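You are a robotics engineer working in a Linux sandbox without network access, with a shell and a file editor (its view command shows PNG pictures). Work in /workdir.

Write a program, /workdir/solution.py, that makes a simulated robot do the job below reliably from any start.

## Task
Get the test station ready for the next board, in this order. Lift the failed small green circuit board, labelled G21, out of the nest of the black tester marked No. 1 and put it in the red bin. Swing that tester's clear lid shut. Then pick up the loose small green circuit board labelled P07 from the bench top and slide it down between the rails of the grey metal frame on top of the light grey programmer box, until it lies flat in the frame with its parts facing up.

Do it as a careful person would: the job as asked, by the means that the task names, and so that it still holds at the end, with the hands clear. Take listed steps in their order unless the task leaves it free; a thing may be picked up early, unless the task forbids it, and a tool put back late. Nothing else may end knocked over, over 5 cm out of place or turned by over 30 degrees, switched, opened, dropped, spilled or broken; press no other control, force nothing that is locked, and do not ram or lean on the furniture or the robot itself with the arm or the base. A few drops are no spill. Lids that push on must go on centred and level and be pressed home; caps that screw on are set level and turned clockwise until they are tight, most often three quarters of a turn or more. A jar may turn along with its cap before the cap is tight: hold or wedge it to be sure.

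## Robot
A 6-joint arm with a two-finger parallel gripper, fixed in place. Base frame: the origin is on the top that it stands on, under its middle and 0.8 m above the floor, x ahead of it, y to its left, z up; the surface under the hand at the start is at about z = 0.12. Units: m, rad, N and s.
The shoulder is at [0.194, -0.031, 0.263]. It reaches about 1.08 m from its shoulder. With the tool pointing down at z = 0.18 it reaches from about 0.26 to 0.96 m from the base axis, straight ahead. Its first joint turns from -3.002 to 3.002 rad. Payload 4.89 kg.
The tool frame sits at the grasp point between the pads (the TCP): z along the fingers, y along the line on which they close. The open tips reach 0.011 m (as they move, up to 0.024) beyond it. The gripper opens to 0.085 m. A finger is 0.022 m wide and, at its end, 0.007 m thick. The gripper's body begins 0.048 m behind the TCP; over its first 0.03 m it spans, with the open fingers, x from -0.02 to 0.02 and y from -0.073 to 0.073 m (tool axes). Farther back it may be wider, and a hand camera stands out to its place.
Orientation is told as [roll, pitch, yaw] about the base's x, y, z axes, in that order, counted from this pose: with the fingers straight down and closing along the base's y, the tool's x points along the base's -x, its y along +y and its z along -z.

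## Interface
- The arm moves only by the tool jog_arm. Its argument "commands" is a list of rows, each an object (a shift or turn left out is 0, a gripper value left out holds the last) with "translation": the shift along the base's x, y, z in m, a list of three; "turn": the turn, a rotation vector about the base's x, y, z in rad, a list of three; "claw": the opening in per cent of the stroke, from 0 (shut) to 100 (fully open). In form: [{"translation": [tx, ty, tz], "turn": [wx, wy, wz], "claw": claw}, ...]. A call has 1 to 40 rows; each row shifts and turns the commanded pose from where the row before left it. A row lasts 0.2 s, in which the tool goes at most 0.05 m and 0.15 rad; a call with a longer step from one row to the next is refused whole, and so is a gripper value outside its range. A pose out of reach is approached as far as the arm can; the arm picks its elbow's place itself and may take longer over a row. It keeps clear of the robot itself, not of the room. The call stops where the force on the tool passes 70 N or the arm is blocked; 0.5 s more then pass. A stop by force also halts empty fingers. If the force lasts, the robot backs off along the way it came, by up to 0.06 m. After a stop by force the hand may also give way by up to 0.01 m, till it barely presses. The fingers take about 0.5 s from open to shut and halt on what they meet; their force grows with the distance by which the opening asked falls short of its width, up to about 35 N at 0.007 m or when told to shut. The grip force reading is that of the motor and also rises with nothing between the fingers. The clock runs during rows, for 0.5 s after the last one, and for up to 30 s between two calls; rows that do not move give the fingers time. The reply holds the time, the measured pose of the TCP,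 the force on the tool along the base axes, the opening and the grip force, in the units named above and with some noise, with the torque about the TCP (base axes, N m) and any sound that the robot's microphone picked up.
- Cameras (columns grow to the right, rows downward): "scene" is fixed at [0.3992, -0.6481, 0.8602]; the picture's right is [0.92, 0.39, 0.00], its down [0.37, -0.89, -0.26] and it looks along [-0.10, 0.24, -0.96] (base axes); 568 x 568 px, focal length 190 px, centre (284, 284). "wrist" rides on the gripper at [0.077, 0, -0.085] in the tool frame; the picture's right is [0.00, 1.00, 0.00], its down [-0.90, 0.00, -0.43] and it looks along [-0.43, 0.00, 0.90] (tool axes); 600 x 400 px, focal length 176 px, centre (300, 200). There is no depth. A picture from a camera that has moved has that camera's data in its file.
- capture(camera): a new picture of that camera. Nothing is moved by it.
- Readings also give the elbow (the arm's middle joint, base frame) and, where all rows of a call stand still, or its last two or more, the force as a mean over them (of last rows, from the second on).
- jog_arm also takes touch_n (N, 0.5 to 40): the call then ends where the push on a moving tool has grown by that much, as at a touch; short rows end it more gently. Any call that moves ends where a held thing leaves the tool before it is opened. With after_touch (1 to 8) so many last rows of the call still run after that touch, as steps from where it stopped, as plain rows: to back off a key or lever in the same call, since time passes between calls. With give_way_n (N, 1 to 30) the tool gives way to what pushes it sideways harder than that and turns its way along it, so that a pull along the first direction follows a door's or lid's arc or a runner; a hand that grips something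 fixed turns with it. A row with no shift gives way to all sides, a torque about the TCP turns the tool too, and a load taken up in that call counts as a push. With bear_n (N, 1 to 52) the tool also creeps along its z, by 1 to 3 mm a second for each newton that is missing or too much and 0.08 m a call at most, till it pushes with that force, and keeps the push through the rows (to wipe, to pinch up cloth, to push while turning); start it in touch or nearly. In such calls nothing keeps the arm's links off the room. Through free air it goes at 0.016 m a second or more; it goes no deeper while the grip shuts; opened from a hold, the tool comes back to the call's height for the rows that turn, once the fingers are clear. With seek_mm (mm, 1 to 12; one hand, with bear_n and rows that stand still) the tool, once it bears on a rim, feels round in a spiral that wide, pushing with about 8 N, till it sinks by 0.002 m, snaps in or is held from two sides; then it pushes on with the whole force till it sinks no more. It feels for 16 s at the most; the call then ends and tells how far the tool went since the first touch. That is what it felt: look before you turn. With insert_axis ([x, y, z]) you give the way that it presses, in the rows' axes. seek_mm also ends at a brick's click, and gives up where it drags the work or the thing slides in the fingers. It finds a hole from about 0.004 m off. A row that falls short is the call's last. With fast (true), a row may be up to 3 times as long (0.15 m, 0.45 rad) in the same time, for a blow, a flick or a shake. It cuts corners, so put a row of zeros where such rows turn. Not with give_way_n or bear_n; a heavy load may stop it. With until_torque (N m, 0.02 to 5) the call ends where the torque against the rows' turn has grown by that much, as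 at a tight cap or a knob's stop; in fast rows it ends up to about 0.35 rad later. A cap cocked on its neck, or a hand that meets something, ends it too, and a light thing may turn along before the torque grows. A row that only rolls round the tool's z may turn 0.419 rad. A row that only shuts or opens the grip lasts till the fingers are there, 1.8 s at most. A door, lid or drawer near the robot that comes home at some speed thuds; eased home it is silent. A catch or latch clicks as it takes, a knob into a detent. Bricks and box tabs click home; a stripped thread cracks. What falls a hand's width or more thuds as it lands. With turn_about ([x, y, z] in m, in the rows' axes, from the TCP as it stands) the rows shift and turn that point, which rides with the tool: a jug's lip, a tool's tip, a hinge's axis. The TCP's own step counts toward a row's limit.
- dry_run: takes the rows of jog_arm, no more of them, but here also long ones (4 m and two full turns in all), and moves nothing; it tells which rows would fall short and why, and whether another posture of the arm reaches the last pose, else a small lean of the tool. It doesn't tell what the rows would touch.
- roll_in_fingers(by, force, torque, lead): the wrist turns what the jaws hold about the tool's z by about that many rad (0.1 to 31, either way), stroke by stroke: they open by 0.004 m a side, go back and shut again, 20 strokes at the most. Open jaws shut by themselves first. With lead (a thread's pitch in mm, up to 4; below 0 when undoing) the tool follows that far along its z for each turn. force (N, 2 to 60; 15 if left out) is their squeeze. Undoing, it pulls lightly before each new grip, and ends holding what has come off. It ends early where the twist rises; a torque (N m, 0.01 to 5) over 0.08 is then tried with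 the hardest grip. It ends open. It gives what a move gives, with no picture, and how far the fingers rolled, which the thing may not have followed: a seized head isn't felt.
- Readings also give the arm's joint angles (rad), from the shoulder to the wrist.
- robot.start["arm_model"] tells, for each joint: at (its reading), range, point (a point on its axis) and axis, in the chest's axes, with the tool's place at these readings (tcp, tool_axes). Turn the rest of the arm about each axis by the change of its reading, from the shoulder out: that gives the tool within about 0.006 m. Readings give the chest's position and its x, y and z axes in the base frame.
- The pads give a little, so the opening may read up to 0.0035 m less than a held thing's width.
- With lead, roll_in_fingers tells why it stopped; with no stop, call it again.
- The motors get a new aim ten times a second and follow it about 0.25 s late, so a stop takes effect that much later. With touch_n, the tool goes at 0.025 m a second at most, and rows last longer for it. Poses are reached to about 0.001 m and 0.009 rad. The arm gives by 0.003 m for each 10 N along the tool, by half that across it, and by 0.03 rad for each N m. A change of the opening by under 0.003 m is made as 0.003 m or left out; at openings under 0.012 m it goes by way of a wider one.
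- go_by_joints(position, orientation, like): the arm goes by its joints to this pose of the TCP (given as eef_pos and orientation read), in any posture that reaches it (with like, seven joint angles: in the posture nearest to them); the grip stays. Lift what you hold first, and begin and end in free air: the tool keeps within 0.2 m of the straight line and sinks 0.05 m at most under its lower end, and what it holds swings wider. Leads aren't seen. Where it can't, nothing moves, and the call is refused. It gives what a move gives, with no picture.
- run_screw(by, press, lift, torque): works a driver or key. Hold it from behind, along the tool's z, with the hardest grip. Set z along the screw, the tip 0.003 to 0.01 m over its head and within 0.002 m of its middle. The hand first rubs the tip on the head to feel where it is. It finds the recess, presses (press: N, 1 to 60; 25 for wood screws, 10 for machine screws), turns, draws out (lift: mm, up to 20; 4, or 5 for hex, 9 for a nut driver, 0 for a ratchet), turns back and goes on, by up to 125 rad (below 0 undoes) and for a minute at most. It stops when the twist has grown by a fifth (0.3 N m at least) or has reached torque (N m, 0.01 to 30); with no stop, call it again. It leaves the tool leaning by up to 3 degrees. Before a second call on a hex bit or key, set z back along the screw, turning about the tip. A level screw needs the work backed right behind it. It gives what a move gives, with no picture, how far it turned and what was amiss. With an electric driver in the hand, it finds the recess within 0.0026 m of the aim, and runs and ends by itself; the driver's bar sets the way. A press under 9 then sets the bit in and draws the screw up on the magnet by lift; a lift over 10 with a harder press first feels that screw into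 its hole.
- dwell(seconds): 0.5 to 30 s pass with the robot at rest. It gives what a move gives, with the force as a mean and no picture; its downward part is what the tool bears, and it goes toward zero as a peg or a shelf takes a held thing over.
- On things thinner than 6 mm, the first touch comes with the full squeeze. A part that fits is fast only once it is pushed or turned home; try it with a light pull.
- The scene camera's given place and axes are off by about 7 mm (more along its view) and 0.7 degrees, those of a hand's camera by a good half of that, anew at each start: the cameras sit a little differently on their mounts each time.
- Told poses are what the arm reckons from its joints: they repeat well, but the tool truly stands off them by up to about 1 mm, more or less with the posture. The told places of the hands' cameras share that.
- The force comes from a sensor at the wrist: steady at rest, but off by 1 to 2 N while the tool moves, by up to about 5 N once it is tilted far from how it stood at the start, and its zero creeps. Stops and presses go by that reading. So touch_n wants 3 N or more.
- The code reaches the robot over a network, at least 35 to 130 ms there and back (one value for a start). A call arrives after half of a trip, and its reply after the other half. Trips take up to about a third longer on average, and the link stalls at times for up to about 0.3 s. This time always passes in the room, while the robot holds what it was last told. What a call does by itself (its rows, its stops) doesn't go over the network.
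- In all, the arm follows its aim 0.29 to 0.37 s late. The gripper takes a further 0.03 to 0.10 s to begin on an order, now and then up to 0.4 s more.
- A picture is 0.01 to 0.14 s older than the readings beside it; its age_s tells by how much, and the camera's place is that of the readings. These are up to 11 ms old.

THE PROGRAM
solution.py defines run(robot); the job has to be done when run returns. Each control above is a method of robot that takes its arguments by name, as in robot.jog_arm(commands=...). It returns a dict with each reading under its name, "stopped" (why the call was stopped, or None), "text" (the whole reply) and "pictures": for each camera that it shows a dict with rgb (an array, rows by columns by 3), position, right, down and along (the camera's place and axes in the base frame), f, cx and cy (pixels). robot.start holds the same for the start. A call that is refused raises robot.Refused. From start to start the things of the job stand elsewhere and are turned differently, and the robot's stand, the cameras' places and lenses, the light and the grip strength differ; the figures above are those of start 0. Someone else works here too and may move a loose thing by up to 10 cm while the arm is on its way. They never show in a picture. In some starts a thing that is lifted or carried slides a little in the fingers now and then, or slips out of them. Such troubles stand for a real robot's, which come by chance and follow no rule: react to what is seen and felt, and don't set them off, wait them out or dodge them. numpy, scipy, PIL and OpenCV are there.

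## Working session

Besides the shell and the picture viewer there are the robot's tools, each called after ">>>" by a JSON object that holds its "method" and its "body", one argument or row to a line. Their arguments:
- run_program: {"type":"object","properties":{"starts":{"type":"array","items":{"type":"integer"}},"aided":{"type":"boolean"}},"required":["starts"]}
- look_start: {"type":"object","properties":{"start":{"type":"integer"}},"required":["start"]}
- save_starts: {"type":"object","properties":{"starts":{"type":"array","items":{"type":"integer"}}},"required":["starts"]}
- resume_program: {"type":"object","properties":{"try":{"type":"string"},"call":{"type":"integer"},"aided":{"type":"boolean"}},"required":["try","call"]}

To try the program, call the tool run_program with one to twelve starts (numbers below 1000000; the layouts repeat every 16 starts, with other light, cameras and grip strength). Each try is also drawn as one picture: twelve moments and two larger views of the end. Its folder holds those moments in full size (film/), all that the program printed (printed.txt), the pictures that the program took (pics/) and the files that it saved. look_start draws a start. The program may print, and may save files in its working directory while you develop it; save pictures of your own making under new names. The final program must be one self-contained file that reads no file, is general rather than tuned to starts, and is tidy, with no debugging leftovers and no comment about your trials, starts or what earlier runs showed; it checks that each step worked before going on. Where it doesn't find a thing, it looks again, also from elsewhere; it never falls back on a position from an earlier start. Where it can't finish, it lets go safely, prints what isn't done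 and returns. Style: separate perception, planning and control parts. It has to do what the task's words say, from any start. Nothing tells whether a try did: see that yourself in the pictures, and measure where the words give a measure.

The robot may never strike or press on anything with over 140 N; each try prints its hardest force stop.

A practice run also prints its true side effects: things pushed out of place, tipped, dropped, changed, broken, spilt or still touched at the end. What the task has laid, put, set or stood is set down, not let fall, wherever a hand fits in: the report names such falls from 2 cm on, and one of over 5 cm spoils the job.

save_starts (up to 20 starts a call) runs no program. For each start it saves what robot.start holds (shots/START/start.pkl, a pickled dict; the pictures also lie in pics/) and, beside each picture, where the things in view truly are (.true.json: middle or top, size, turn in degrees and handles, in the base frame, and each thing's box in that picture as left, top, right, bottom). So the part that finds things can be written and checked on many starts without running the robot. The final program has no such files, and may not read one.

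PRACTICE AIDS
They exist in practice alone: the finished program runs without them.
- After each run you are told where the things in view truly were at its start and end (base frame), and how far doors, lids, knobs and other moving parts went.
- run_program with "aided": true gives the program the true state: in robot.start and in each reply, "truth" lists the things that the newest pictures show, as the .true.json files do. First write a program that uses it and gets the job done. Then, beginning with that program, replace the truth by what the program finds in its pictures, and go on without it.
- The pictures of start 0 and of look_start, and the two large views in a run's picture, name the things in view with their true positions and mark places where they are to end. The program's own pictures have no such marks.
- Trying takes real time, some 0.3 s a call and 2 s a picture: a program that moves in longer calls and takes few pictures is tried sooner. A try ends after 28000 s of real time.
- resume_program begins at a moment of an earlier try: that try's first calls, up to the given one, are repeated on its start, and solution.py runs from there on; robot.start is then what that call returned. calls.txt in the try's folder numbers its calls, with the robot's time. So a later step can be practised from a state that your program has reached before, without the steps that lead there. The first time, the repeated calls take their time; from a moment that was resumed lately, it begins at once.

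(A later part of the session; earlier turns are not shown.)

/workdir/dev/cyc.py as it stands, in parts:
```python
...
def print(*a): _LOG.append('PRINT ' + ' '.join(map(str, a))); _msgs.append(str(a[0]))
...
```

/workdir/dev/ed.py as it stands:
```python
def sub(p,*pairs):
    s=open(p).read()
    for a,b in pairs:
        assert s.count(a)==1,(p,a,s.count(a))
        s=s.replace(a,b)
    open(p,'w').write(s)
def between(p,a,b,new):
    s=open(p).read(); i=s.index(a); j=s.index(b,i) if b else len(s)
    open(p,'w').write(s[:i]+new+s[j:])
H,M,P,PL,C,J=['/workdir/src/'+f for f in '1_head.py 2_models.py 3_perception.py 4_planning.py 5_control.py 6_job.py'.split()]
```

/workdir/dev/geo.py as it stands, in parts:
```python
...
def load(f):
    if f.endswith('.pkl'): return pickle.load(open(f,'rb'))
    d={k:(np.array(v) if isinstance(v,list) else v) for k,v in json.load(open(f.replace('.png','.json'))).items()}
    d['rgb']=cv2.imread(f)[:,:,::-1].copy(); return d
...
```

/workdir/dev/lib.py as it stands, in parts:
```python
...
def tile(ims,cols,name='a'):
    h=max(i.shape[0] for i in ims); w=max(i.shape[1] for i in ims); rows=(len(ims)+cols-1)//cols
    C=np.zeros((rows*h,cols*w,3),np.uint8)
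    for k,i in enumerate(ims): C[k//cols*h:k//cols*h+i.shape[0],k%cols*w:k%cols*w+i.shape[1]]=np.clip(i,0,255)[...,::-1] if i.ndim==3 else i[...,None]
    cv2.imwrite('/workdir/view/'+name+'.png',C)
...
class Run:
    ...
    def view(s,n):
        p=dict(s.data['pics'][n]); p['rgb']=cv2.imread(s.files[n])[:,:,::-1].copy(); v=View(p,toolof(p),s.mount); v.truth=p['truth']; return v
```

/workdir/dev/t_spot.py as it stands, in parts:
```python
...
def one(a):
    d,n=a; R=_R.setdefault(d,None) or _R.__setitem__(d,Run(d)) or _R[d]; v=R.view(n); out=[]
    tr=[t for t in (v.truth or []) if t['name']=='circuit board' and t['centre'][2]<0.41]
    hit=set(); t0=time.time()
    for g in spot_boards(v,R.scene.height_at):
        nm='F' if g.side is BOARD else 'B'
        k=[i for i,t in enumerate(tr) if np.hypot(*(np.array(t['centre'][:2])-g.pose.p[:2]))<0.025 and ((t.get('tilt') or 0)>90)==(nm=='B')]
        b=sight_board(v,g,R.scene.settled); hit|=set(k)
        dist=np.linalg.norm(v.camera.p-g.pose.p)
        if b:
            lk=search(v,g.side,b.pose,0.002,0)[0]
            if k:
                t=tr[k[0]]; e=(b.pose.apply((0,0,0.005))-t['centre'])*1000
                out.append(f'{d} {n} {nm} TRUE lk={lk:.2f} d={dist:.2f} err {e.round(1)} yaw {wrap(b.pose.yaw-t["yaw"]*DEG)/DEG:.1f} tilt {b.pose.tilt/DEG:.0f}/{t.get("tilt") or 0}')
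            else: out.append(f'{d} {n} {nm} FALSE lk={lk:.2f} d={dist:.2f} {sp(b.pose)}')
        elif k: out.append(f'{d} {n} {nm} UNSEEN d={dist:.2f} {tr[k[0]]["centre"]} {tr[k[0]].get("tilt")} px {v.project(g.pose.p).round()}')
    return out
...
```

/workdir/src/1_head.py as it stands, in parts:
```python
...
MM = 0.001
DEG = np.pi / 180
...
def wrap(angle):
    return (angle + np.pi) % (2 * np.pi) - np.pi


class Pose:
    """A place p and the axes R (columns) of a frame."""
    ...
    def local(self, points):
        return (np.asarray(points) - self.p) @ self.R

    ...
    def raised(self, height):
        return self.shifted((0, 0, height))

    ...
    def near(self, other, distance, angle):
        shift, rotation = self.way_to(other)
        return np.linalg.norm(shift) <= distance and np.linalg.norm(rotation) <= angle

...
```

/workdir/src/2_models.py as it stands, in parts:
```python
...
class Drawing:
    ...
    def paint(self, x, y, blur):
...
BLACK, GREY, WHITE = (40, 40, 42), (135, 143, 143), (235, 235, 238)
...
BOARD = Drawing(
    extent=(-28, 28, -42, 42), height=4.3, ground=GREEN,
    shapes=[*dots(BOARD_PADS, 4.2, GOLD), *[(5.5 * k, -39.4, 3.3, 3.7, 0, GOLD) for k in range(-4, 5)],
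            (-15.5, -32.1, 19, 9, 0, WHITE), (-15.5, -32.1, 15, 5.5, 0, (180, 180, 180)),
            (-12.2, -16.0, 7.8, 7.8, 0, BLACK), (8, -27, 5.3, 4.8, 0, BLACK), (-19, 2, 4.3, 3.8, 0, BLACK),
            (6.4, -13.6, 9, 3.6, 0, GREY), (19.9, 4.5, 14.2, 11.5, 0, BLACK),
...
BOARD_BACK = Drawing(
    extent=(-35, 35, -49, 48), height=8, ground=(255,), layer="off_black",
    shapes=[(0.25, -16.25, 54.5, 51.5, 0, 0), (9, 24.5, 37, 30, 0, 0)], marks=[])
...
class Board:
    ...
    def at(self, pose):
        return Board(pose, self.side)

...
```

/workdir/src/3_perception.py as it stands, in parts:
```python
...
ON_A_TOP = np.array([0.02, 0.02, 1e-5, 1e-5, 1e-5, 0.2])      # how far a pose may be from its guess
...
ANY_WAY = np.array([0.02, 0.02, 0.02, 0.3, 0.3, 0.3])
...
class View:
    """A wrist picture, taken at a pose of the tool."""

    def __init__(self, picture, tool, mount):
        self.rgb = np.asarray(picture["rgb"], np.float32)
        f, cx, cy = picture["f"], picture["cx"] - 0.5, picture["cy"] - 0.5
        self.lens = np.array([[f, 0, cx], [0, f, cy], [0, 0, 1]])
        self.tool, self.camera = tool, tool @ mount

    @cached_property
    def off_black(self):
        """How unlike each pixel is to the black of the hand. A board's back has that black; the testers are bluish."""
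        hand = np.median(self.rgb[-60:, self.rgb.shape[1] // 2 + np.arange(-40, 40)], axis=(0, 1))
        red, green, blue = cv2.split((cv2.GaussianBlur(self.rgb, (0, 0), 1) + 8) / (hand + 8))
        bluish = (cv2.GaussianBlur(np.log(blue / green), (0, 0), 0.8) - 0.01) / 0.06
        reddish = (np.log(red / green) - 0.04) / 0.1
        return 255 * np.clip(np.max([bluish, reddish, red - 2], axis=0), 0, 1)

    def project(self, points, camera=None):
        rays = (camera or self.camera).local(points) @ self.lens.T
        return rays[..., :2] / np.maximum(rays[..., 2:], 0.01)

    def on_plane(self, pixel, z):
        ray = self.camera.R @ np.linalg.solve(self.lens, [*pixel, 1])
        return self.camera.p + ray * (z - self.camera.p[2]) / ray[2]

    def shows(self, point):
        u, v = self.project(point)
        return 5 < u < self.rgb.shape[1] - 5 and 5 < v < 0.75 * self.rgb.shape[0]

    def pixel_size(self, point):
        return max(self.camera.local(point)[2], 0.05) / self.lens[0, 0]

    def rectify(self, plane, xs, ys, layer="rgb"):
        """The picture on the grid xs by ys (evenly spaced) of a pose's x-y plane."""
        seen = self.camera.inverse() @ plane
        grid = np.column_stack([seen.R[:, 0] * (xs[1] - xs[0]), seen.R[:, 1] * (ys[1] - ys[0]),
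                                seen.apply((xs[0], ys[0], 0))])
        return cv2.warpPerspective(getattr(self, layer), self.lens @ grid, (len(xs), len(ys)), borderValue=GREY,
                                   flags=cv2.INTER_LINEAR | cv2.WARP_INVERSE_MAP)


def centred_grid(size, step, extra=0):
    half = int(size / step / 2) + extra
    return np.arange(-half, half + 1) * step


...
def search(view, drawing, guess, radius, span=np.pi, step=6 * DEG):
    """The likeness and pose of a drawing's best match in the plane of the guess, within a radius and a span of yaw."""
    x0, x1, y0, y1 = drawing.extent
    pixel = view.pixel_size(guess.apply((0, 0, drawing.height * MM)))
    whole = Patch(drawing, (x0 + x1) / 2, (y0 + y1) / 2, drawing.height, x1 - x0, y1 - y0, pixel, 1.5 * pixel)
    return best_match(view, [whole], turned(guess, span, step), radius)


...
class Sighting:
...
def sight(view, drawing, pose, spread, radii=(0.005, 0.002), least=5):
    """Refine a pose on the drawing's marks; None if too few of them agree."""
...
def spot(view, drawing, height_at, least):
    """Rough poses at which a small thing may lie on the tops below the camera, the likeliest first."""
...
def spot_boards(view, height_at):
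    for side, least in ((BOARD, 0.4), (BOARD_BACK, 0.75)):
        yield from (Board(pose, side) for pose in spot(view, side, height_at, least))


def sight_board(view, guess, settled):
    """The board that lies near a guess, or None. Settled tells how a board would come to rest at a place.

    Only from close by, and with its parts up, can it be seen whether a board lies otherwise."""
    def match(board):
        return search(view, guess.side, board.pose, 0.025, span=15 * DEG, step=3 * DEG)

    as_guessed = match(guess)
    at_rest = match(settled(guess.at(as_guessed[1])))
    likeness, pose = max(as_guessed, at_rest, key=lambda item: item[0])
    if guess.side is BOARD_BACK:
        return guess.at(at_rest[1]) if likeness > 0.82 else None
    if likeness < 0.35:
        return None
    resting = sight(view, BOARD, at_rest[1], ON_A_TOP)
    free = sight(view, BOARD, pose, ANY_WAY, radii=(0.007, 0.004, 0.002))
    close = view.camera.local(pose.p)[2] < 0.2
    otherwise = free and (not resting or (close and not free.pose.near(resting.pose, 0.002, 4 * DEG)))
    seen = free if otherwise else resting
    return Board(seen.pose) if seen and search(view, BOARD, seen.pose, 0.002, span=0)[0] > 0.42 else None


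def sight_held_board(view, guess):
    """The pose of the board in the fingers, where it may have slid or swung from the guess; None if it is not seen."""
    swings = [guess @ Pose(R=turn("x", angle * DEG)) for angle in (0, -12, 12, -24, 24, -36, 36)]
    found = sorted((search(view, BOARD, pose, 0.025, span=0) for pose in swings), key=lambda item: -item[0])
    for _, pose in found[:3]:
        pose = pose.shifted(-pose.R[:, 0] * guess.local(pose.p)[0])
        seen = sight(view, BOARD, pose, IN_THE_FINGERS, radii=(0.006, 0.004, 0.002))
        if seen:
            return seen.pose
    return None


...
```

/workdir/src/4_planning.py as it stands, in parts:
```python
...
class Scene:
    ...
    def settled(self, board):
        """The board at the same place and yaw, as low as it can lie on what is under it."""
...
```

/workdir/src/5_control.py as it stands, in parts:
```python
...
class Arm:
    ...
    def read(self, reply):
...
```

View /workdir/view/a.png

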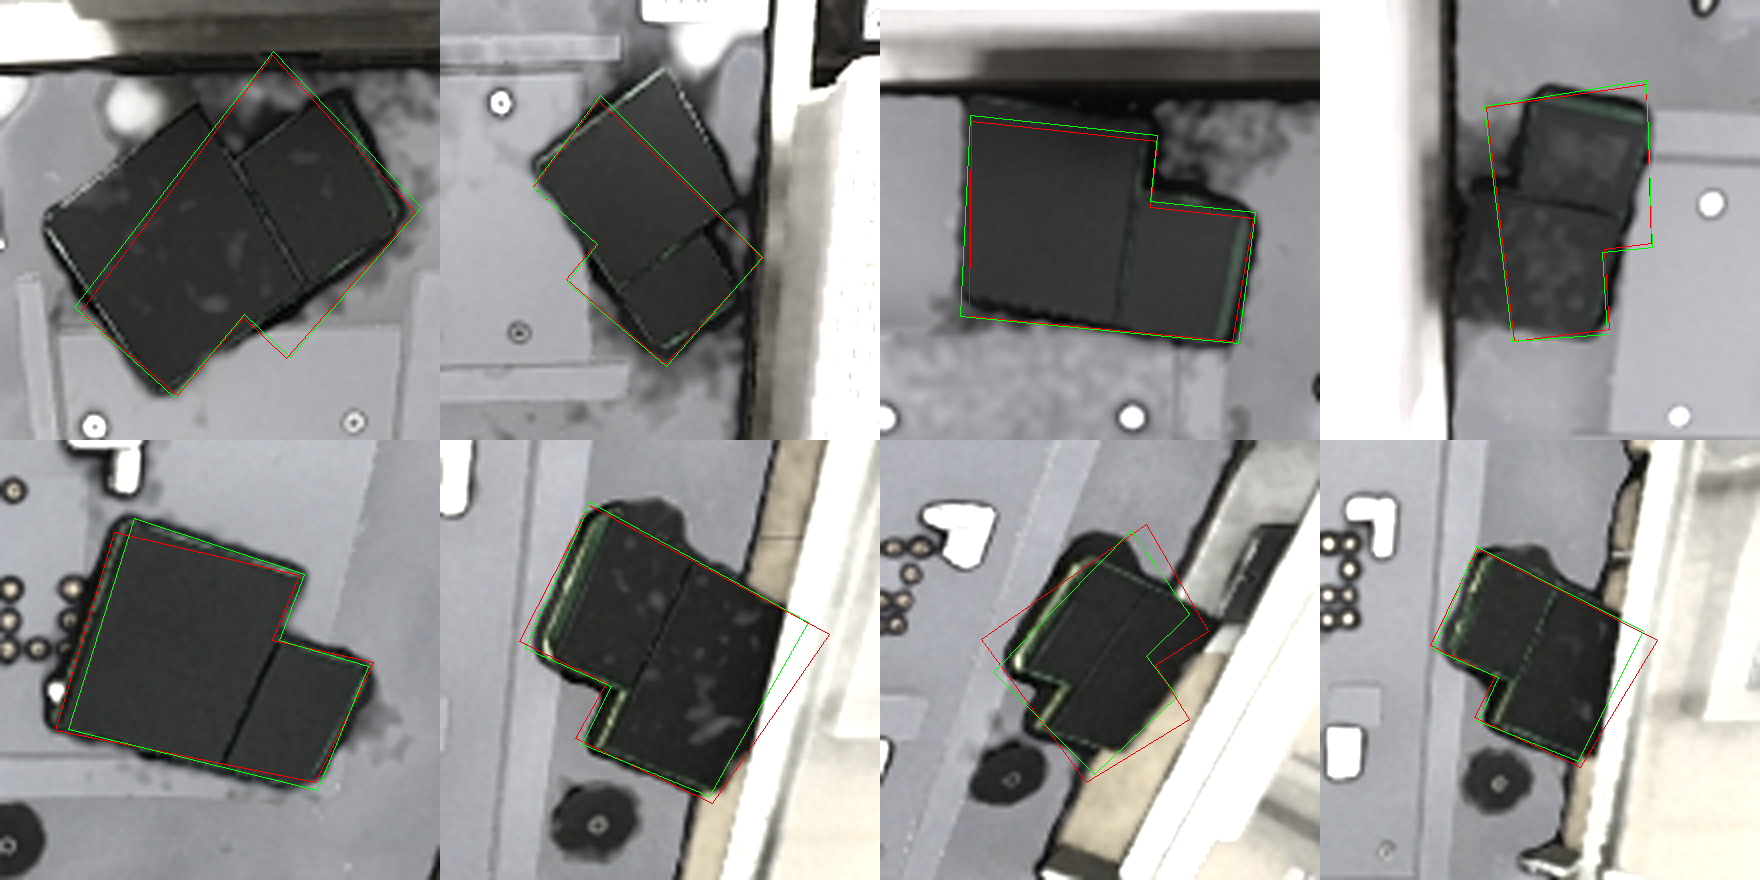

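```bash
cd /workdir && cat > /tmp/e.py <<'E'
exec(open('/workdir/dev/ed.py').read())
between(P,"        red, green, blue = cv2.split((cv2.GaussianBlur(self.rgb, (0, 0), 1) + 8)","    def project(self",
'''        red, green, blue = cv2.split((cv2.GaussianBlur(self.rgb, (0, 0), 0.8) + 8) / (hand + 8))
        bluish = (cv2.GaussianBlur(np.log(blue / green), (0, 0), 1) - 0.01) / 0.06
        reddish = (np.log(red / green) - 0.04) / 0.1
        return 255 * np.minimum(np.maximum([bluish, reddish, red - 2, (1 - green) / 0.25], 0).sum(axis=0), 1)

''')
between(P,"    def match(board):\n        return search(view, guess.side","    if likeness < 0.35:",
'''    def match(board, span=15 * DEG):
        return search(view, guess.side, board.pose, 0.025, span, step=span / 5 if span < 1 else 9 * DEG)

    as_guessed = match(guess) if guess.side is BOARD else match(guess, np.pi)
    at_rest = match(settled(guess.at(as_guessed[1])))
    likeness, pose = max(as_guessed, at_rest, key=lambda item: item[0])
    if guess.side is BOARD_BACK:
        return guess.at(at_rest[1]) if likeness > 0.7 else None
''')
sub(P,("(BOARD_BACK, 0.75)","(BOARD_BACK, 0.6)"))
E
python /tmp/e.py; sed -i 's/        if b:$/        if nm=="F" and ONLYB: continue\n        if b:/; s/^_R={}/_R={}\nimport os; ONLYB=os.environ.get("B")/' dev/t_spot.py
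sed -i "s/    for g in spot_boards(v,R.scene.height_at):/    if ONLYB and not tr and d=='020_start33': tr=[dict(centre=[0.173,-0.78,0.127],yaw=-110,tilt=174)]\n    for g in ([Board(p,BOARD_BACK) for p in spot(v,BOARD_BACK,R.scene.height_at,0.6)] if ONLYB else spot_boards(v,R.scene.height_at)):/" dev/t_spot.py
time B=1 python dev/t_spot.py 019_start17:270:400 019_start18:265:400 019_start19:160:300 019_start20:130:300 018_start14:40:110 020_start33:45:136 018_start13:40:100 016_start4:0:200 > /tmp/o.txt; grep -v FALSE /tmp/o.txt| cut -c1-110; grep -c FALSE /tmp/o.txt; grep FALSE /tmp/o.txt | sort -t= -k2 -r | head -20
```

```text
019_start17 279 B TRUE lk=0.80 d=0.29 err [4.9 1.9 1.5] yaw 172.9 tilt 12/173
019_start17 285 B TRUE lk=0.78 d=0.23 err [ 0.8 -0.6  2. ] yaw 178.8 tilt 12/173
019_start17 291 B TRUE lk=0.73 d=0.28 err [-5.1 -5.4  2.8] yaw 172.8 tilt 13/173
019_start17 294 B UNSEEN d=0.27 [0.073, -0.632, 0.129] 173 px [421. 133.]
019_start17 318 B TRUE lk=0.81 d=0.39 err [3.1 3.6 2. ] yaw 179.0 tilt 12/173
019_start17 321 B UNSEEN d=0.40 [0.073, -0.632, 0.129] 173 px [324.   8.]
019_start17 321 B UNSEEN d=0.40 [0.073, -0.632, 0.129] 173 px [343.   7.]
019_start17 327 B TRUE lk=0.77 d=0.29 err [-1.  -2.   2.3] yaw 178.8 tilt 13/173
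019_start17 333 B TRUE lk=0.71 d=0.33 err [-4.4 -4.4  2.7] yaw 172.8 tilt 13/173
019_start17 336 B TRUE lk=0.72 d=0.33 err [ 1.2 -7.8  3.4] yaw 175.7 tilt 13/173
019_start18 269 B UNSEEN d=0.38 [0.156, -0.607, 0.133] 164 px [258. 231.]
019_start18 272 B TRUE lk=0.79 d=0.30 err [ 6.5 -0.5  3.4] yaw -174.9 tilt 12/164
019_start18 278 B TRUE lk=0.87 d=0.23 err [ 0.3 -1.7  3.4] yaw -177.6 tilt 13/164
019_start18 284 B TRUE lk=0.92 d=0.25 err [-0.4 -5.9  4.4] yaw -177.7 tilt 12/164
019_start18 287 B TRUE lk=0.87 d=0.27 err [-1.6 -5.1  4. ] yaw -170.0 tilt 0/164
019_start18 311 B TRUE lk=0.81 d=0.40 err [2.2 5.1 2.1] yaw -177.8 tilt 12/164
019_start18 317 B UNSEEN d=0.40 [0.156, -0.607, 0.133] 164 px [354.  -3.]
019_start18 320 B TRUE lk=0.86 d=0.27 err [-0.3 -2.5  3.6] yaw -177.4 tilt 14/164
019_start18 326 B TRUE lk=0.86 d=0.32 err [ 0.  -5.3  4.4] yaw -177.6 tilt 13/164
019_start18 329 B TRUE lk=0.88 d=0.31 err [-0.8 -4.9  4. ] yaw -170.0 tilt 0/164
019_start19 165 B TRUE lk=0.74 d=0.29 err [ -0.3 -13.6   3.2] yaw 13.8 tilt 15/167
019_start19 168 B TRUE lk=0.91 d=0.22 err [ 2.5 -0.1  2.4] yaw 179.0 tilt 12/167
019_start19 171 B TRUE lk=0.83 d=0.22 err [ 1.4 -0.8  2.6] yaw -178.1 tilt 12/167
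019_start19 180 B UNSEEN d=0.28 [0.204, -0.629, 0.129] 167 px [467.  53.]
019_start19 207 B TRUE lk=0.83 d=0.28 err [ 3.  -0.5  2.4] yaw -178.1 tilt 12/167
019_start19 211 B TRUE lk=0.77 d=0.34 err [ 3.1 -0.9 -3. ] yaw -178.0 tilt 0/167
019_start19 218 B TRUE lk=0.79 d=0.22 err [ 2.7 -1.2 -3. ] yaw 179.0 tilt 0/167
019_start19 221 B UNSEEN d=0.22 [0.204, -0.629, 0.129] 167 px [284.  86.]
019_start19 227 B UNSEEN d=0.26 [0.204, -0.629, 0.129] 167 px [173.  86.]
019_start19 260 B TRUE lk=0.82 d=0.28 err [ 3.  -0.9  2.5] yaw 179.0 tilt 12/167
019_start19 263 B TRUE lk=0.79 d=0.29 err [ 1.4 -1.9  2.9] yaw -178.1 tilt 12/167
019_start19 269 B TRUE lk=0.74 d=0.41 err [  0.9 -13.5   2.9] yaw 8.0 tilt 14/167
019_start19 279 B TRUE lk=0.71 d=0.34 err [ -5.5 -19.5   4.4] yaw 22.8 tilt 14/167
019_start19 285 B TRUE lk=0.72 d=0.34 err [12.2 -3.4 -3. ] yaw -175.0 tilt 0/167
019_start19 288 B UNSEEN d=0.38 [0.204, -0.629, 0.129] 167 px [563. -15.]
019_start20 139 B TRUE lk=0.82 d=0.33 err [2.4 6.6 0.8] yaw 179.7 tilt 12/176
019_start20 142 B TRUE lk=0.79 d=0.35 err [2.3 6.5 0.8] yaw 179.7 tilt 12/176
019_start20 145 B TRUE lk=0.93 d=0.22 err [-1.   2.8  1. ] yaw 179.9 tilt 11/176
019_start20 154 B TRUE lk=0.91 d=0.27 err [-4.6  1.4  1.4] yaw -179.8 tilt 10/176
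019_start20 157 B TRUE lk=0.85 d=0.23 err [-0.6 -0.1  1.4] yaw 179.9 tilt 11/176
019_start20 175 B TRUE lk=0.83 d=0.40 err [3.6 6.9 0.8] yaw 179.7 tilt 12/176
019_start20 182 B TRUE lk=0.82 d=0.43 err [2.7 6.9 0.8] yaw 179.7 tilt 12/176
019_start20 185 B TRUE lk=0.89 d=0.27 err [0.3 2.9 1.2] yaw 179.9 tilt 11/176
019_start20 197 B TRUE lk=0.91 d=0.31 err [-3.9  1.5  1.2] yaw 179.9 tilt 12/176
019_start20 200 B TRUE lk=0.76 d=0.30 err [ 1.4 -2.5  2.4] yaw 179.7 tilt 13/176
018_start14 45 B UNSEEN d=0.42 [0.062, -0.643, 0.134] 162 px [243. 254.]
018_start14 48 B UNSEEN d=0.41 [0.062, -0.643, 0.134] 162 px [81. 14.]
018_start14 69 B TRUE lk=0.82 d=0.31 err [ 5.3 -5.8  3. ] yaw 178.0 tilt 0/162
018_start14 75 B TRUE lk=0.90 d=0.28 err [ 3.7 -3.8  3. ] yaw -179.0 tilt 0/162
018_start14 99 B TRUE lk=0.00 d=0.41 err [-5.9  0.2  0.9] yaw 13.7 tilt 18/162
018_start14 102 B TRUE lk=0.71 d=0.36 err [ 6.5 21.   4.4] yaw -11.4 tilt 20/162
018_start14 108 B TRUE lk=0.90 d=0.28 err [ 6.1 -3.1  3. ] yaw 178.0 tilt 0/162
020_start33 50 B UNSEEN d=0.37 [0.173, -0.78, 0.127] 174 px [315. 258.]
020_start33 56 B UNSEEN d=0.29 [0.173, -0.78, 0.127] 174 px [366. 219.]
020_start33 59 B TRUE lk=0.82 d=0.25 err [-6.7  1.2  4.3] yaw 178.0 tilt 13/174
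020_start33 62 B TRUE lk=0.82 d=0.34 err [-10.7   4.9   5.2] yaw 175.0 tilt 12/174
020_start33 89 B TRUE lk=0.77 d=0.44 err [ 1.2 10.6  2.6] yaw -17.3 tilt 13/174
020_start33 101 B TRUE lk=0.75 d=0.33 err [-0.5  3.5  3. ] yaw -17.3 tilt 13/174
020_start33 108 B UNSEEN d=0.40 [0.173, -0.78, 0.127] 174 px [252. 247.]
018_start13 44 B TRUE lk=0.80 d=0.38 err [ 2.8 -0.6 -0. ] yaw -177.0 tilt 0/174
018_start13 47 B TRUE lk=0.89 d=0.35 err [ 2.5 -0.5  0. ] yaw -180.0 tilt 0/174
016_start4 5 B TRUE lk=0.98 d=0.41 err [ 0.1 -0.3 -0. ] yaw 179.0 tilt 0/174
016_start4 8 B TRUE lk=0.97 d=0.42 err [ 0.6 -2.6 -0. ] yaw 179.0 tilt 0/174
016_start4 11 B TRUE lk=0.98 d=0.34 err [ 0.7 -1.5 -0. ] yaw 179.0 tilt 0/174
016_start4 14 B TRUE lk=0.88 d=0.24 err [-0.1 -2.  -0. ] yaw 179.0 tilt 0/174
016_start4 26 B TRUE lk=0.95 d=0.24 err [ 0.3  0.  -0. ] yaw 179.0 tilt 0/174
016_start4 29 B TRUE lk=0.73 d=0.18 err [ 0.4  0.7 -0. ] yaw 179.0 tilt 0/174
016_start4 32 B UNSEEN d=0.15 [0.382, -0.103, 0.005] 174 px [296. 225.]
016_start4 38 B TRUE lk=0.71 d=0.14 err [ 0.2 -0.2 -0. ] yaw 179.0 tilt 0/174
92
019_start19 177 B FALSE lk=0.82 d=0.42 <[ 0.2583 -0.9906  0.    ] yaw -96.0 tilt 0.0>
019_start20 175 B FALSE lk=0.80 d=0.54 <[-0.0366 -0.3853  0.    ] yaw -177.0 tilt 0.0>
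019_start18 311 B FALSE lk=0.79 d=0.55 <[ 0.0147 -0.3714  0.    ] yaw 177.0 tilt 0.0>
019_start20 182 B FALSE lk=0.78 d=0.53 <[-0.0297 -0.4037  0.    ] yaw 180.0 tilt 0.0>
020_start33 50 B FALSE lk=0.77 d=0.47 <[-0.1036 -0.408   0.    ] yaw 15.0 tilt 0.0>
019_start18 272 B FALSE lk=0.77 d=0.47 <[-0.0084 -0.3667  0.    ] yaw 12.0 tilt 0.0>
019_start19 251 B FALSE lk=0.77 d=0.45 <[0.6933 0.13   0.    ] yaw 120.0 tilt 0.0>
019_start19 260 B FALSE lk=0.76 d=0.52 <[ 0.0001 -0.3753  0.    ] yaw 39.0 tilt 0.0>
018_start14 45 B FALSE lk=0.76 d=0.48 <[-0.0437 -0.3939  0.    ] yaw 180.0 tilt 0.0>
020_start33 132 B FALSE lk=0.76 d=0.46 <[ 0.2917 -0.0298  0.    ] yaw -66.0 tilt 0.0>
019_start19 230 B FALSE lk=0.76 d=0.45 <[-0.1799 -0.5068  0.    ] yaw 39.0 tilt 0.0>
020_start33 47 B FALSE lk=0.76 d=0.45 <[-0.1045 -0.4408  0.    ] yaw 12.0 tilt 0.0>
019_start19 192 B FALSE lk=0.76 d=0.45 <[ 0.7026 -0.0368  0.    ] yaw 114.0 tilt 0.0>
019_start19 189 B FALSE lk=0.76 d=0.45 <[ 0.6891 -0.1715  0.    ] yaw 117.0 tilt 0.0>
019_start17 294 B FALSE lk=0.76 d=0.42 <[ 0.1463 -0.9848  0.    ] yaw 90.0 tilt 0.0>
019_start20 157 B FALSE lk=0.76 d=0.41 <[ 0.218  -0.9347  0.    ] yaw -90.0 tilt 0.0>
020_start33 89 B FALSE lk=0.75 d=0.57 <[-0.0929 -0.4093  0.    ] yaw 27.0 tilt 0.0>
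019_start17 321 B FALSE lk=0.75 d=0.54 <[-0.0864 -0.429   0.    ] yaw 24.0 tilt 0.0>
019_start20 175 B FALSE lk=0.75 d=0.54 <[-0.0366 -0.5118  0.    ] yaw -3.0 tilt 0.0>
019_start18 317 B FALSE lk=0.75 d=0.54 <[ 0.0229 -0.3913  0.    ] yaw 180.0 tilt 0.0>
real	0m49.777s
user	1m36.144s
sys	0m2.059s
```

```bash
cd /workdir && grep FALSE /tmp/o.txt | awk '{split($6,a,"="); if (a[2]<0.40) print}' | sort -t= -k2 -r | head -24; time B=1 python dev/t_spot.py 020_start27:0:200 020_start30:0:200 020_start31:0:200 020_start32:0:200 020_start34:0:200 017_start8:0:200 019_start19:0:150 | awk '{split($6,a,"="); if (a[2]<0.42) print}' | sort -t= -k2 -r | head -14
```

```text
019_start18 290 B FALSE lk=0.75 d=0.39 <[ 0.3591 -0.3338  0.    ] yaw -93.0 tilt 0.0>
019_start18 332 B FALSE lk=0.75 d=0.39 <[ 0.356  -0.3343  0.    ] yaw -90.0 tilt 0.0>
019_start19 260 B FALSE lk=0.74 d=0.38 <[-0.0103 -0.728   0.121 ] yaw -57.0 tilt 0.0>
019_start19 207 B FALSE lk=0.73 d=0.38 <[-0.0047 -0.7161  0.121 ] yaw -60.0 tilt 0.0>
019_start17 348 B FALSE lk=0.73 d=0.37 <[ 0.5778 -0.0078  0.    ] yaw 3.0 tilt 0.0>
019_start17 306 B FALSE lk=0.73 d=0.36 <[0.5914 0.0097 0.    ] yaw -3.0 tilt 0.0>
016_start4 32 B FALSE lk=0.73 d=0.29 <[ 0.1444 -0.115   0.    ] yaw -6.0 tilt 0.0>
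020_start33 83 B FALSE lk=0.72 d=0.39 <[ 0.5925 -0.0555  0.    ] yaw 171.0 tilt 0.0>
019_start20 200 B FALSE lk=0.72 d=0.38 <[-0.1122 -0.8385  0.15  ] yaw -57.0 tilt 0.0>
019_start17 312 B FALSE lk=0.72 d=0.38 <[ 0.5943 -0.0317  0.    ] yaw -3.0 tilt 0.0>
019_start19 291 B FALSE lk=0.72 d=0.38 <[ 0.3766 -0.3893  0.    ] yaw -90.0 tilt 0.0>
019_start20 145 B FALSE lk=0.72 d=0.35 <[-0.0353 -0.8357  0.15  ] yaw -9.0 tilt 0.0>
016_start4 17 B FALSE lk=0.72 d=0.30 <[0.5152 0.0201 0.    ] yaw 171.0 tilt 0.0>
019_start19 186 B FALSE lk=0.71 d=0.39 <[ 0.378  -0.3916  0.    ] yaw -90.0 tilt 0.0>
019_start19 239 B FALSE lk=0.71 d=0.39 <[ 0.3771 -0.3914  0.    ] yaw -90.0 tilt 0.0>
018_start14 99 B FALSE lk=0.71 d=0.37 <[ 0.1629 -0.657   0.1388] yaw -171.0 tilt 10.5>
019_start19 227 B FALSE lk=0.71 d=0.31 <[-0.0212 -0.6763  0.121 ] yaw -105.0 tilt 0.0>
016_start4 26 B FALSE lk=0.71 d=0.31 <[ 0.2749 -0.2074  0.    ] yaw -21.0 tilt 0.0>
019_start18 290 B FALSE lk=0.70 d=0.37 <[ 0.111  -0.1812  0.    ] yaw -162.0 tilt 0.0>
020_start33 77 B FALSE lk=0.66 d=0.37 <[ 0.5911 -0.1955  0.    ] yaw 174.0 tilt 0.0>
019_start19 106 B FALSE lk=0.82 d=0.36 <[ 0.347  -0.8405  0.    ] yaw -177.0 tilt 0.0>
020_start27 101 B FALSE lk=0.81 d=0.30 <[ 0.1381 -0.2069  0.    ] yaw 93.0 tilt 0.0>
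017_start8 13 B FALSE lk=0.78 d=0.34 <[ 0.0552 -0.5717  0.121 ] yaw -51.0 tilt 0.0>
019_start19 48 B FALSE lk=0.77 d=0.37 <[ 0.3285 -0.8301  0.    ] yaw -171.0 tilt 0.0>
020_start27 13 B FALSE lk=0.77 d=0.35 <[ 0.0578 -0.6162  0.121 ] yaw -51.0 tilt 0.0>
019_start19 13 B FALSE lk=0.76 d=0.34 <[ 0.1121 -0.6219  0.121 ] yaw -54.0 tilt 0.0>
020_start27 107 B FALSE lk=0.76 d=0.30 <[ 0.1368 -0.2088  0.    ] yaw 93.0 tilt 0.0>
020_start34 13 B FALSE lk=0.75 d=0.35 <[ 0.107  -0.5672  0.121 ] yaw -54.0 tilt 0.0>
020_start30 13 B FALSE lk=0.75 d=0.34 <[ 0.0621 -0.5775  0.121 ] yaw -54.0 tilt 0.0>
020_start27 97 B FALSE lk=0.73 d=0.41 <[ 0.1315 -0.1399  0.    ] yaw -45.0 tilt 0.0>
020_start34 16 B FALSE lk=0.73 d=0.37 <[ 0.1559 -0.6238  0.132 ] yaw -21.0 tilt 0.0>
020_start30 77 B FALSE lk=0.73 d=0.28 <[ 0.1426 -0.1548  0.    ] yaw -3.0 tilt 0.0>
020_start32 13 B FALSE lk=0.72 d=0.35 <[ 0.1174 -0.5696  0.121 ] yaw -51.0 tilt 0.0>
020_start31 13 B FALSE lk=0.72 d=0.35 <[ 0.1165 -0.5699  0.121 ] yaw -54.0 tilt 0.0>
real	1m1.873s
user	1m59.498s
sys	0m2.390s
```

```bash
cd /workdir && cat > dev/t_back.py <<'E'
exec(open('/workdir/dev/lib.py').read())
from multiprocessing import Pool
cv2.setNumThreads(1)
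_R={}
def one(a):
    d,n=a; R=_R.setdefault(d,None) or _R.__setitem__(d,Run(d)) or _R[d]; v=R.view(n); out=[]
    tr=[t for t in (v.truth or []) if t['name']=='circuit board' and t['centre'][2]<0.41 and (t.get('tilt') or 0)>90]
    if d=='020_start33': tr=[dict(centre=[0.173,-0.78,0.127],yaw=-110,tilt=174)]
    for p in spot(v,BOARD_BACK,R.scene.height_at,0.6):
        b=sight_board(v,Board(p,BOARD_BACK),R.scene.settled)
        if not b: continue
        k=[t for t in tr if np.hypot(*(np.array(t['centre'][:2])-b.pose.p[:2]))<0.025]
        kind='F' if not k else 'T' if abs(wrap(b.pose.yaw-k[0]['yaw']*DEG-np.pi))<12*DEG else 'W'
        xs,ys=np.arange(-40,41)*MM,np.arange(-54,54)*MM; pl=b.pose@Pose((0,0,0.008))
        hand=np.median(v.rgb[-60:,260:340],axis=(0,1))
        out.append(dict(d=d,n=n,kind=kind,lk=search(v,BOARD_BACK,b.pose,0.004,0)[0],dist=np.linalg.norm(v.camera.p-b.pose.p),rgb=v.rectify(pl,xs,ys),ob=v.rectify(pl,xs,ys,'off_black'),hand=hand,px=v.project(b.pose.p)))
    return out
if __name__=='__main__':
    jobs=[]
    for a in '019_start17:270:400 019_start18:265:400 019_start19:0:300 019_start20:130:300 018_start14:40:110 020_start33:45:136 018_start13:40:100 016_start4:0:200 020_start27:0:200 020_start30:0:200 020_start31:0:200 020_start32:0:200 020_start34:0:200 017_start8:0:200'.split():
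        d,lo,hi=a.split(':'); jobs+=[(d,n) for n in Run(d).ids if int(lo)<=n<=int(hi)]
    with Pool() as P: pickle.dump(sum(P.map(one,jobs),[]),open('/tmp/back.pkl','wb'))
E
python dev/t_back.py; cat > /tmp/v.py <<'E'
exec(open('/workdir/dev/lib.py').read())
L=pickle.load(open('/tmp/back.pkl','rb'))
x,y=np.meshgrid(np.arange(-40,41),np.arange(-54,54)); m=BOARD_BACK.paint(x,y,0.3)[...,0]<128
m=cv2.morphologyEx(m.astype(np.uint8),cv2.MORPH_CLOSE,np.ones((3,3)))
core=cv2.erode(m,np.ones((11,11)))>0; band=(cv2.dilate(m,np.ones((11,11)))>0)&~core
for c in L:
    g=c['rgb'].mean(2); c['in']=c['ob'][core].mean(); lo,hi=np.percentile(g[core],(8,92)); c['un']=(hi-lo)/(np.median(g[core])+8)
    r=cv2.GaussianBlur((c['rgb']+8)/(c['hand']+8),(0,0),1); gr=np.log(r[...,1]/np.maximum(r[...,0],r[...,2])); c['gr']=np.percentile(gr[band],97)
for kind in 'TWF':
    S=[c for c in L if c['kind']==kind and c['dist']<0.45]; print(kind,len(S))
    for k in ('lk','in','un','gr'): print('  ',k,np.percentile([c[k] for c in S],(0,5,25,50,75,95,100)).round(3))
F=sorted([c for c in L if c['kind']=='F' and c['dist']<0.45],key=lambda c:-c['lk'])
print([(c['d'][4:],c['n'],round(c['lk'],2),int(c['in']),round(float(c['un']),2),round(float(c['gr']),3)) for c in F if c['un']<0.35 and c['in']<70])
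T=[c for c in L if c['kind']=='T' and c['dist']<0.45]
print([(c['d'][4:],c['n'],round(c['lk'],2),int(c['in']),round(float(c['un']),2),round(float(c['gr']),3)) for c in T if not (c['un']<0.35 and c['in']<70)])
tile([c['rgb']*2 for c in F[:40]+T[:40]],20)
E
python /tmp/v.py
```

```text
T 47
   lk [0.709 0.716 0.79  0.825 0.891 0.967 0.985]
   in [  0.      0.      1.111   5.119  14.478  88.255 173.872]
   un [0.071 0.077 0.114 0.178 0.246 0.323 1.94 ]
   gr [-0.018  0.027  0.064  0.078  0.099  0.136  0.147]
W 7
   lk [0.695 0.698 0.709 0.736 0.745 0.763 0.769]
   in [ 8.325  8.965 10.759 11.579 21.958 38.916 44.711]
   un [0.164 0.19  0.283 0.384 0.478 0.614 0.637]
   gr [0.024 0.031 0.051 0.061 0.102 0.116 0.118]
F 82
   lk [0.314 0.692 0.711 0.723 0.747 0.801 0.84 ]
   in [  0.05    2.021   7.826  18.847  37.419  93.667 170.579]
   un [0.    0.115 0.257 0.516 0.832 1.479 1.87 ]
   gr [-0.078 -0.02   0.003  0.01   0.018  0.05   0.142]
[('start19', 153, 0.84, 35, 0.31, 0.018), ('start19', 106, 0.82, 37, 0.3, 0.018), ('start19', 48, 0.77, 46, 0.29, 0.007), ('start18', 332, 0.75, 15, 0.21, 0.005), ('start20', 215, 0.75, 8, 0.29, 0.017), ('start18', 290, 0.75, 3, 0.24, 0.026), ('start30', 75, 0.73, 5, 0.25, 0.023), ('start17', 348, 0.73, 13, 0.08, 0.009), ('start17', 312, 0.73, 0, 0.26, 0.016), ('start17', 306, 0.73, 0, 0.11, 0.017), ('start17', 312, 0.72, 2, 0.14, 0.013), ('start4', 17, 0.72, 16, 0.17, -0.0), ('start33', 83, 0.72, 2, 0.13, 0.017), ('start8', 101, 0.72, 21, 0.18, 0.015), ('start19', 291, 0.72, 6, 0.28, -0.001), ('start20', 145, 0.72, 9, 0.12, 0.011), ('start19', 186, 0.71, 3, 0.29, 0.005), ('start14', 60, 0.71, 55, 0.18, 0.01), ('start14', 60, 0.71, 55, 0.18, 0.01), ('start19', 239, 0.71, 8, 0.26, -0.002), ('start19', 159, 0.71, 66, 0.33, -0.009), ('start34',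 89, 0.71, 17, 0.26, 0.069), ('start30', 98, 0.71, 51, 0.27, 0.02), ('start19', 117, 0.7, 9, 0.09, -0.001), ('start8', 99, 0.7, 19, 0.16, 0.006), ('start8', 109, 0.7, 9, 0.14, 0.006), ('start19', 112, 0.69, 12, 0.09, 0.003), ('start8', 153, 0.67, 13, 0.35, 0.01), ('start33', 77, 0.66, 0, 0.12, 0.026)]
[('start17', 279, 0.8, 71, 0.25, 0.031), ('start17', 336, 0.72, 24, 1.94, 0.088), ('start4', 14, 0.88, 95, 0.3, 0.077), ('start4', 29, 0.73, 95, 0.28, 0.068), ('start4', 38, 0.71, 173, 0.41, 0.025)]
```

View /workdir/view/a.png

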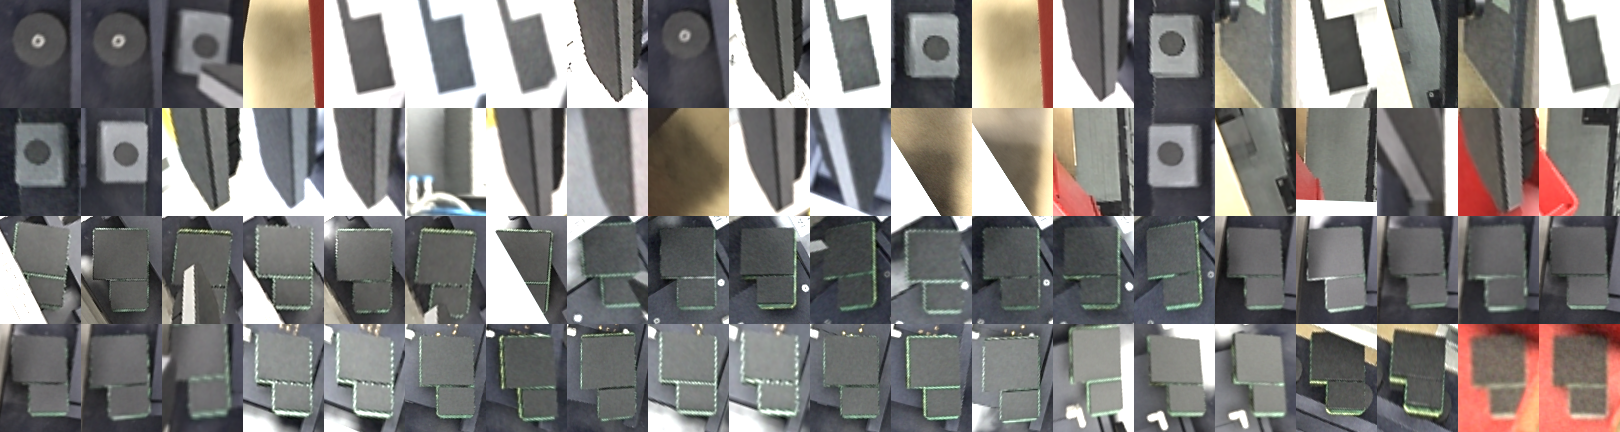

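```bash
cd /workdir && cat > /tmp/e.py <<'E'
exec(open('/workdir/dev/ed.py').read())
between(P,"    @cached_property\n    def off_black","    def project(self",
'''    @cached_property
    def tones(self):
        """Red, green and blue as multiples of those of the hand, whose plain black is that of a board's back."""
        hand = np.median(self.rgb[-60:, self.rgb.shape[1] // 2 + np.arange(-40, 40)], axis=(0, 1))
        return cv2.split((cv2.GaussianBlur(self.rgb, (0, 0), 0.8) + 8) / (hand + 8))

    @cached_property
    def off_black(self):
        """How unlike that black each pixel is: bluish as the testers are, reddish, lighter or darker."""
        red, green, blue = self.tones
        unlike = [(cv2.GaussianBlur(np.log(blue / green), (0, 0), 1) - 0.01) / 0.06, (np.log(red / green) - 0.04) / 0.1,
                  (red - 2.4) / 1.2, (1 - green) / 0.25]
        return 255 * np.minimum(np.maximum(unlike, 0).sum(axis=0), 1)

    @cached_property
    def greenness(self):
        red, green, blue = self.tones
        return np.log(green / np.maximum(red, blue))

''')
between(P,"def sight_board(view, guess, settled):","def sight_held_board",
'''def sight_back(view, guess, settled):
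    """The face-down board near a guess, or None. Unless its outline is very clear, its green edges have to show."""
    _, pose = search(view, BOARD_BACK, guess.pose, 0.025, step=9 * DEG)
    likeness, pose = search(view, BOARD_BACK, settled(guess.at(pose)).pose, 0.025, span=12 * DEG, step=2 * DEG)
    xs, ys = centred_grid(0.066, MM), centred_grid(0.094, MM)
    green, black = (view.rectify(pose.raised(BOARD_BACK.height * MM), xs, ys, layer) for layer in ("greenness", "off_black"))
    green_edges = 0.01 < np.mean(green > 0.04) < 0.35 and np.median(black) < 100
    return guess.at(pose) if likeness > (0.72 if green_edges else 0.86) else None


def sight_board(view, guess, settled):
    """The board that lies near a guess, or None. Settled tells how a board would come to rest at a place.

    Only from close by, and with its parts up, can it be seen whether a board lies otherwise."""
    def match(pose):
        return search(view, BOARD, pose, 0.025, span=15 * DEG, step=3 * DEG)

    if guess.side is BOARD_BACK:
        return sight_back(view, guess, settled)
    as_guessed = match(guess.pose)
    at_rest = match(settled(guess.at(as_guessed[1])).pose)
    likeness, pose = max(as_guessed, at_rest, key=lambda item: item[0])
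    if likeness < 0.35:
        return None
    resting = sight(view, BOARD, at_rest[1], ON_A_TOP)
    free = sight(view, BOARD, pose, ANY_WAY, radii=(0.007, 0.004, 0.002))
    close = view.camera.local(pose.p)[2] < 0.2
    otherwise = free and (not resting or (close and not free.pose.near(resting.pose, 0.002, 4 * DEG)))
    seen = free if otherwise else resting
    return Board(seen.pose) if seen and search(view, BOARD, seen.pose, 0.002, span=0)[0] > 0.42 else None


''')
sub(P,("(len(xs), len(ys)), borderValue=GREY,\n                                   flags","(len(xs), len(ys)),\n                                   borderMode=cv2.BORDER_REPLICATE, flags"))
E
python /tmp/e.py; grep -n "REPLICATE" -B3 -A2 src/3_perception.py
```

```text
66-        grid = np.column_stack([seen.R[:, 0] * (xs[1] - xs[0]), seen.R[:, 1] * (ys[1] - ys[0]),
67-                                seen.apply((xs[0], ys[0], 0))])
68-        return cv2.warpPerspective(getattr(self, layer), self.lens @ grid, (len(xs), len(ys)),
69:                                   borderMode=cv2.BORDER_REPLICATE, flags=cv2.INTER_LINEAR | cv2.WARP_INVERSE_MAP)
70-
71-
```

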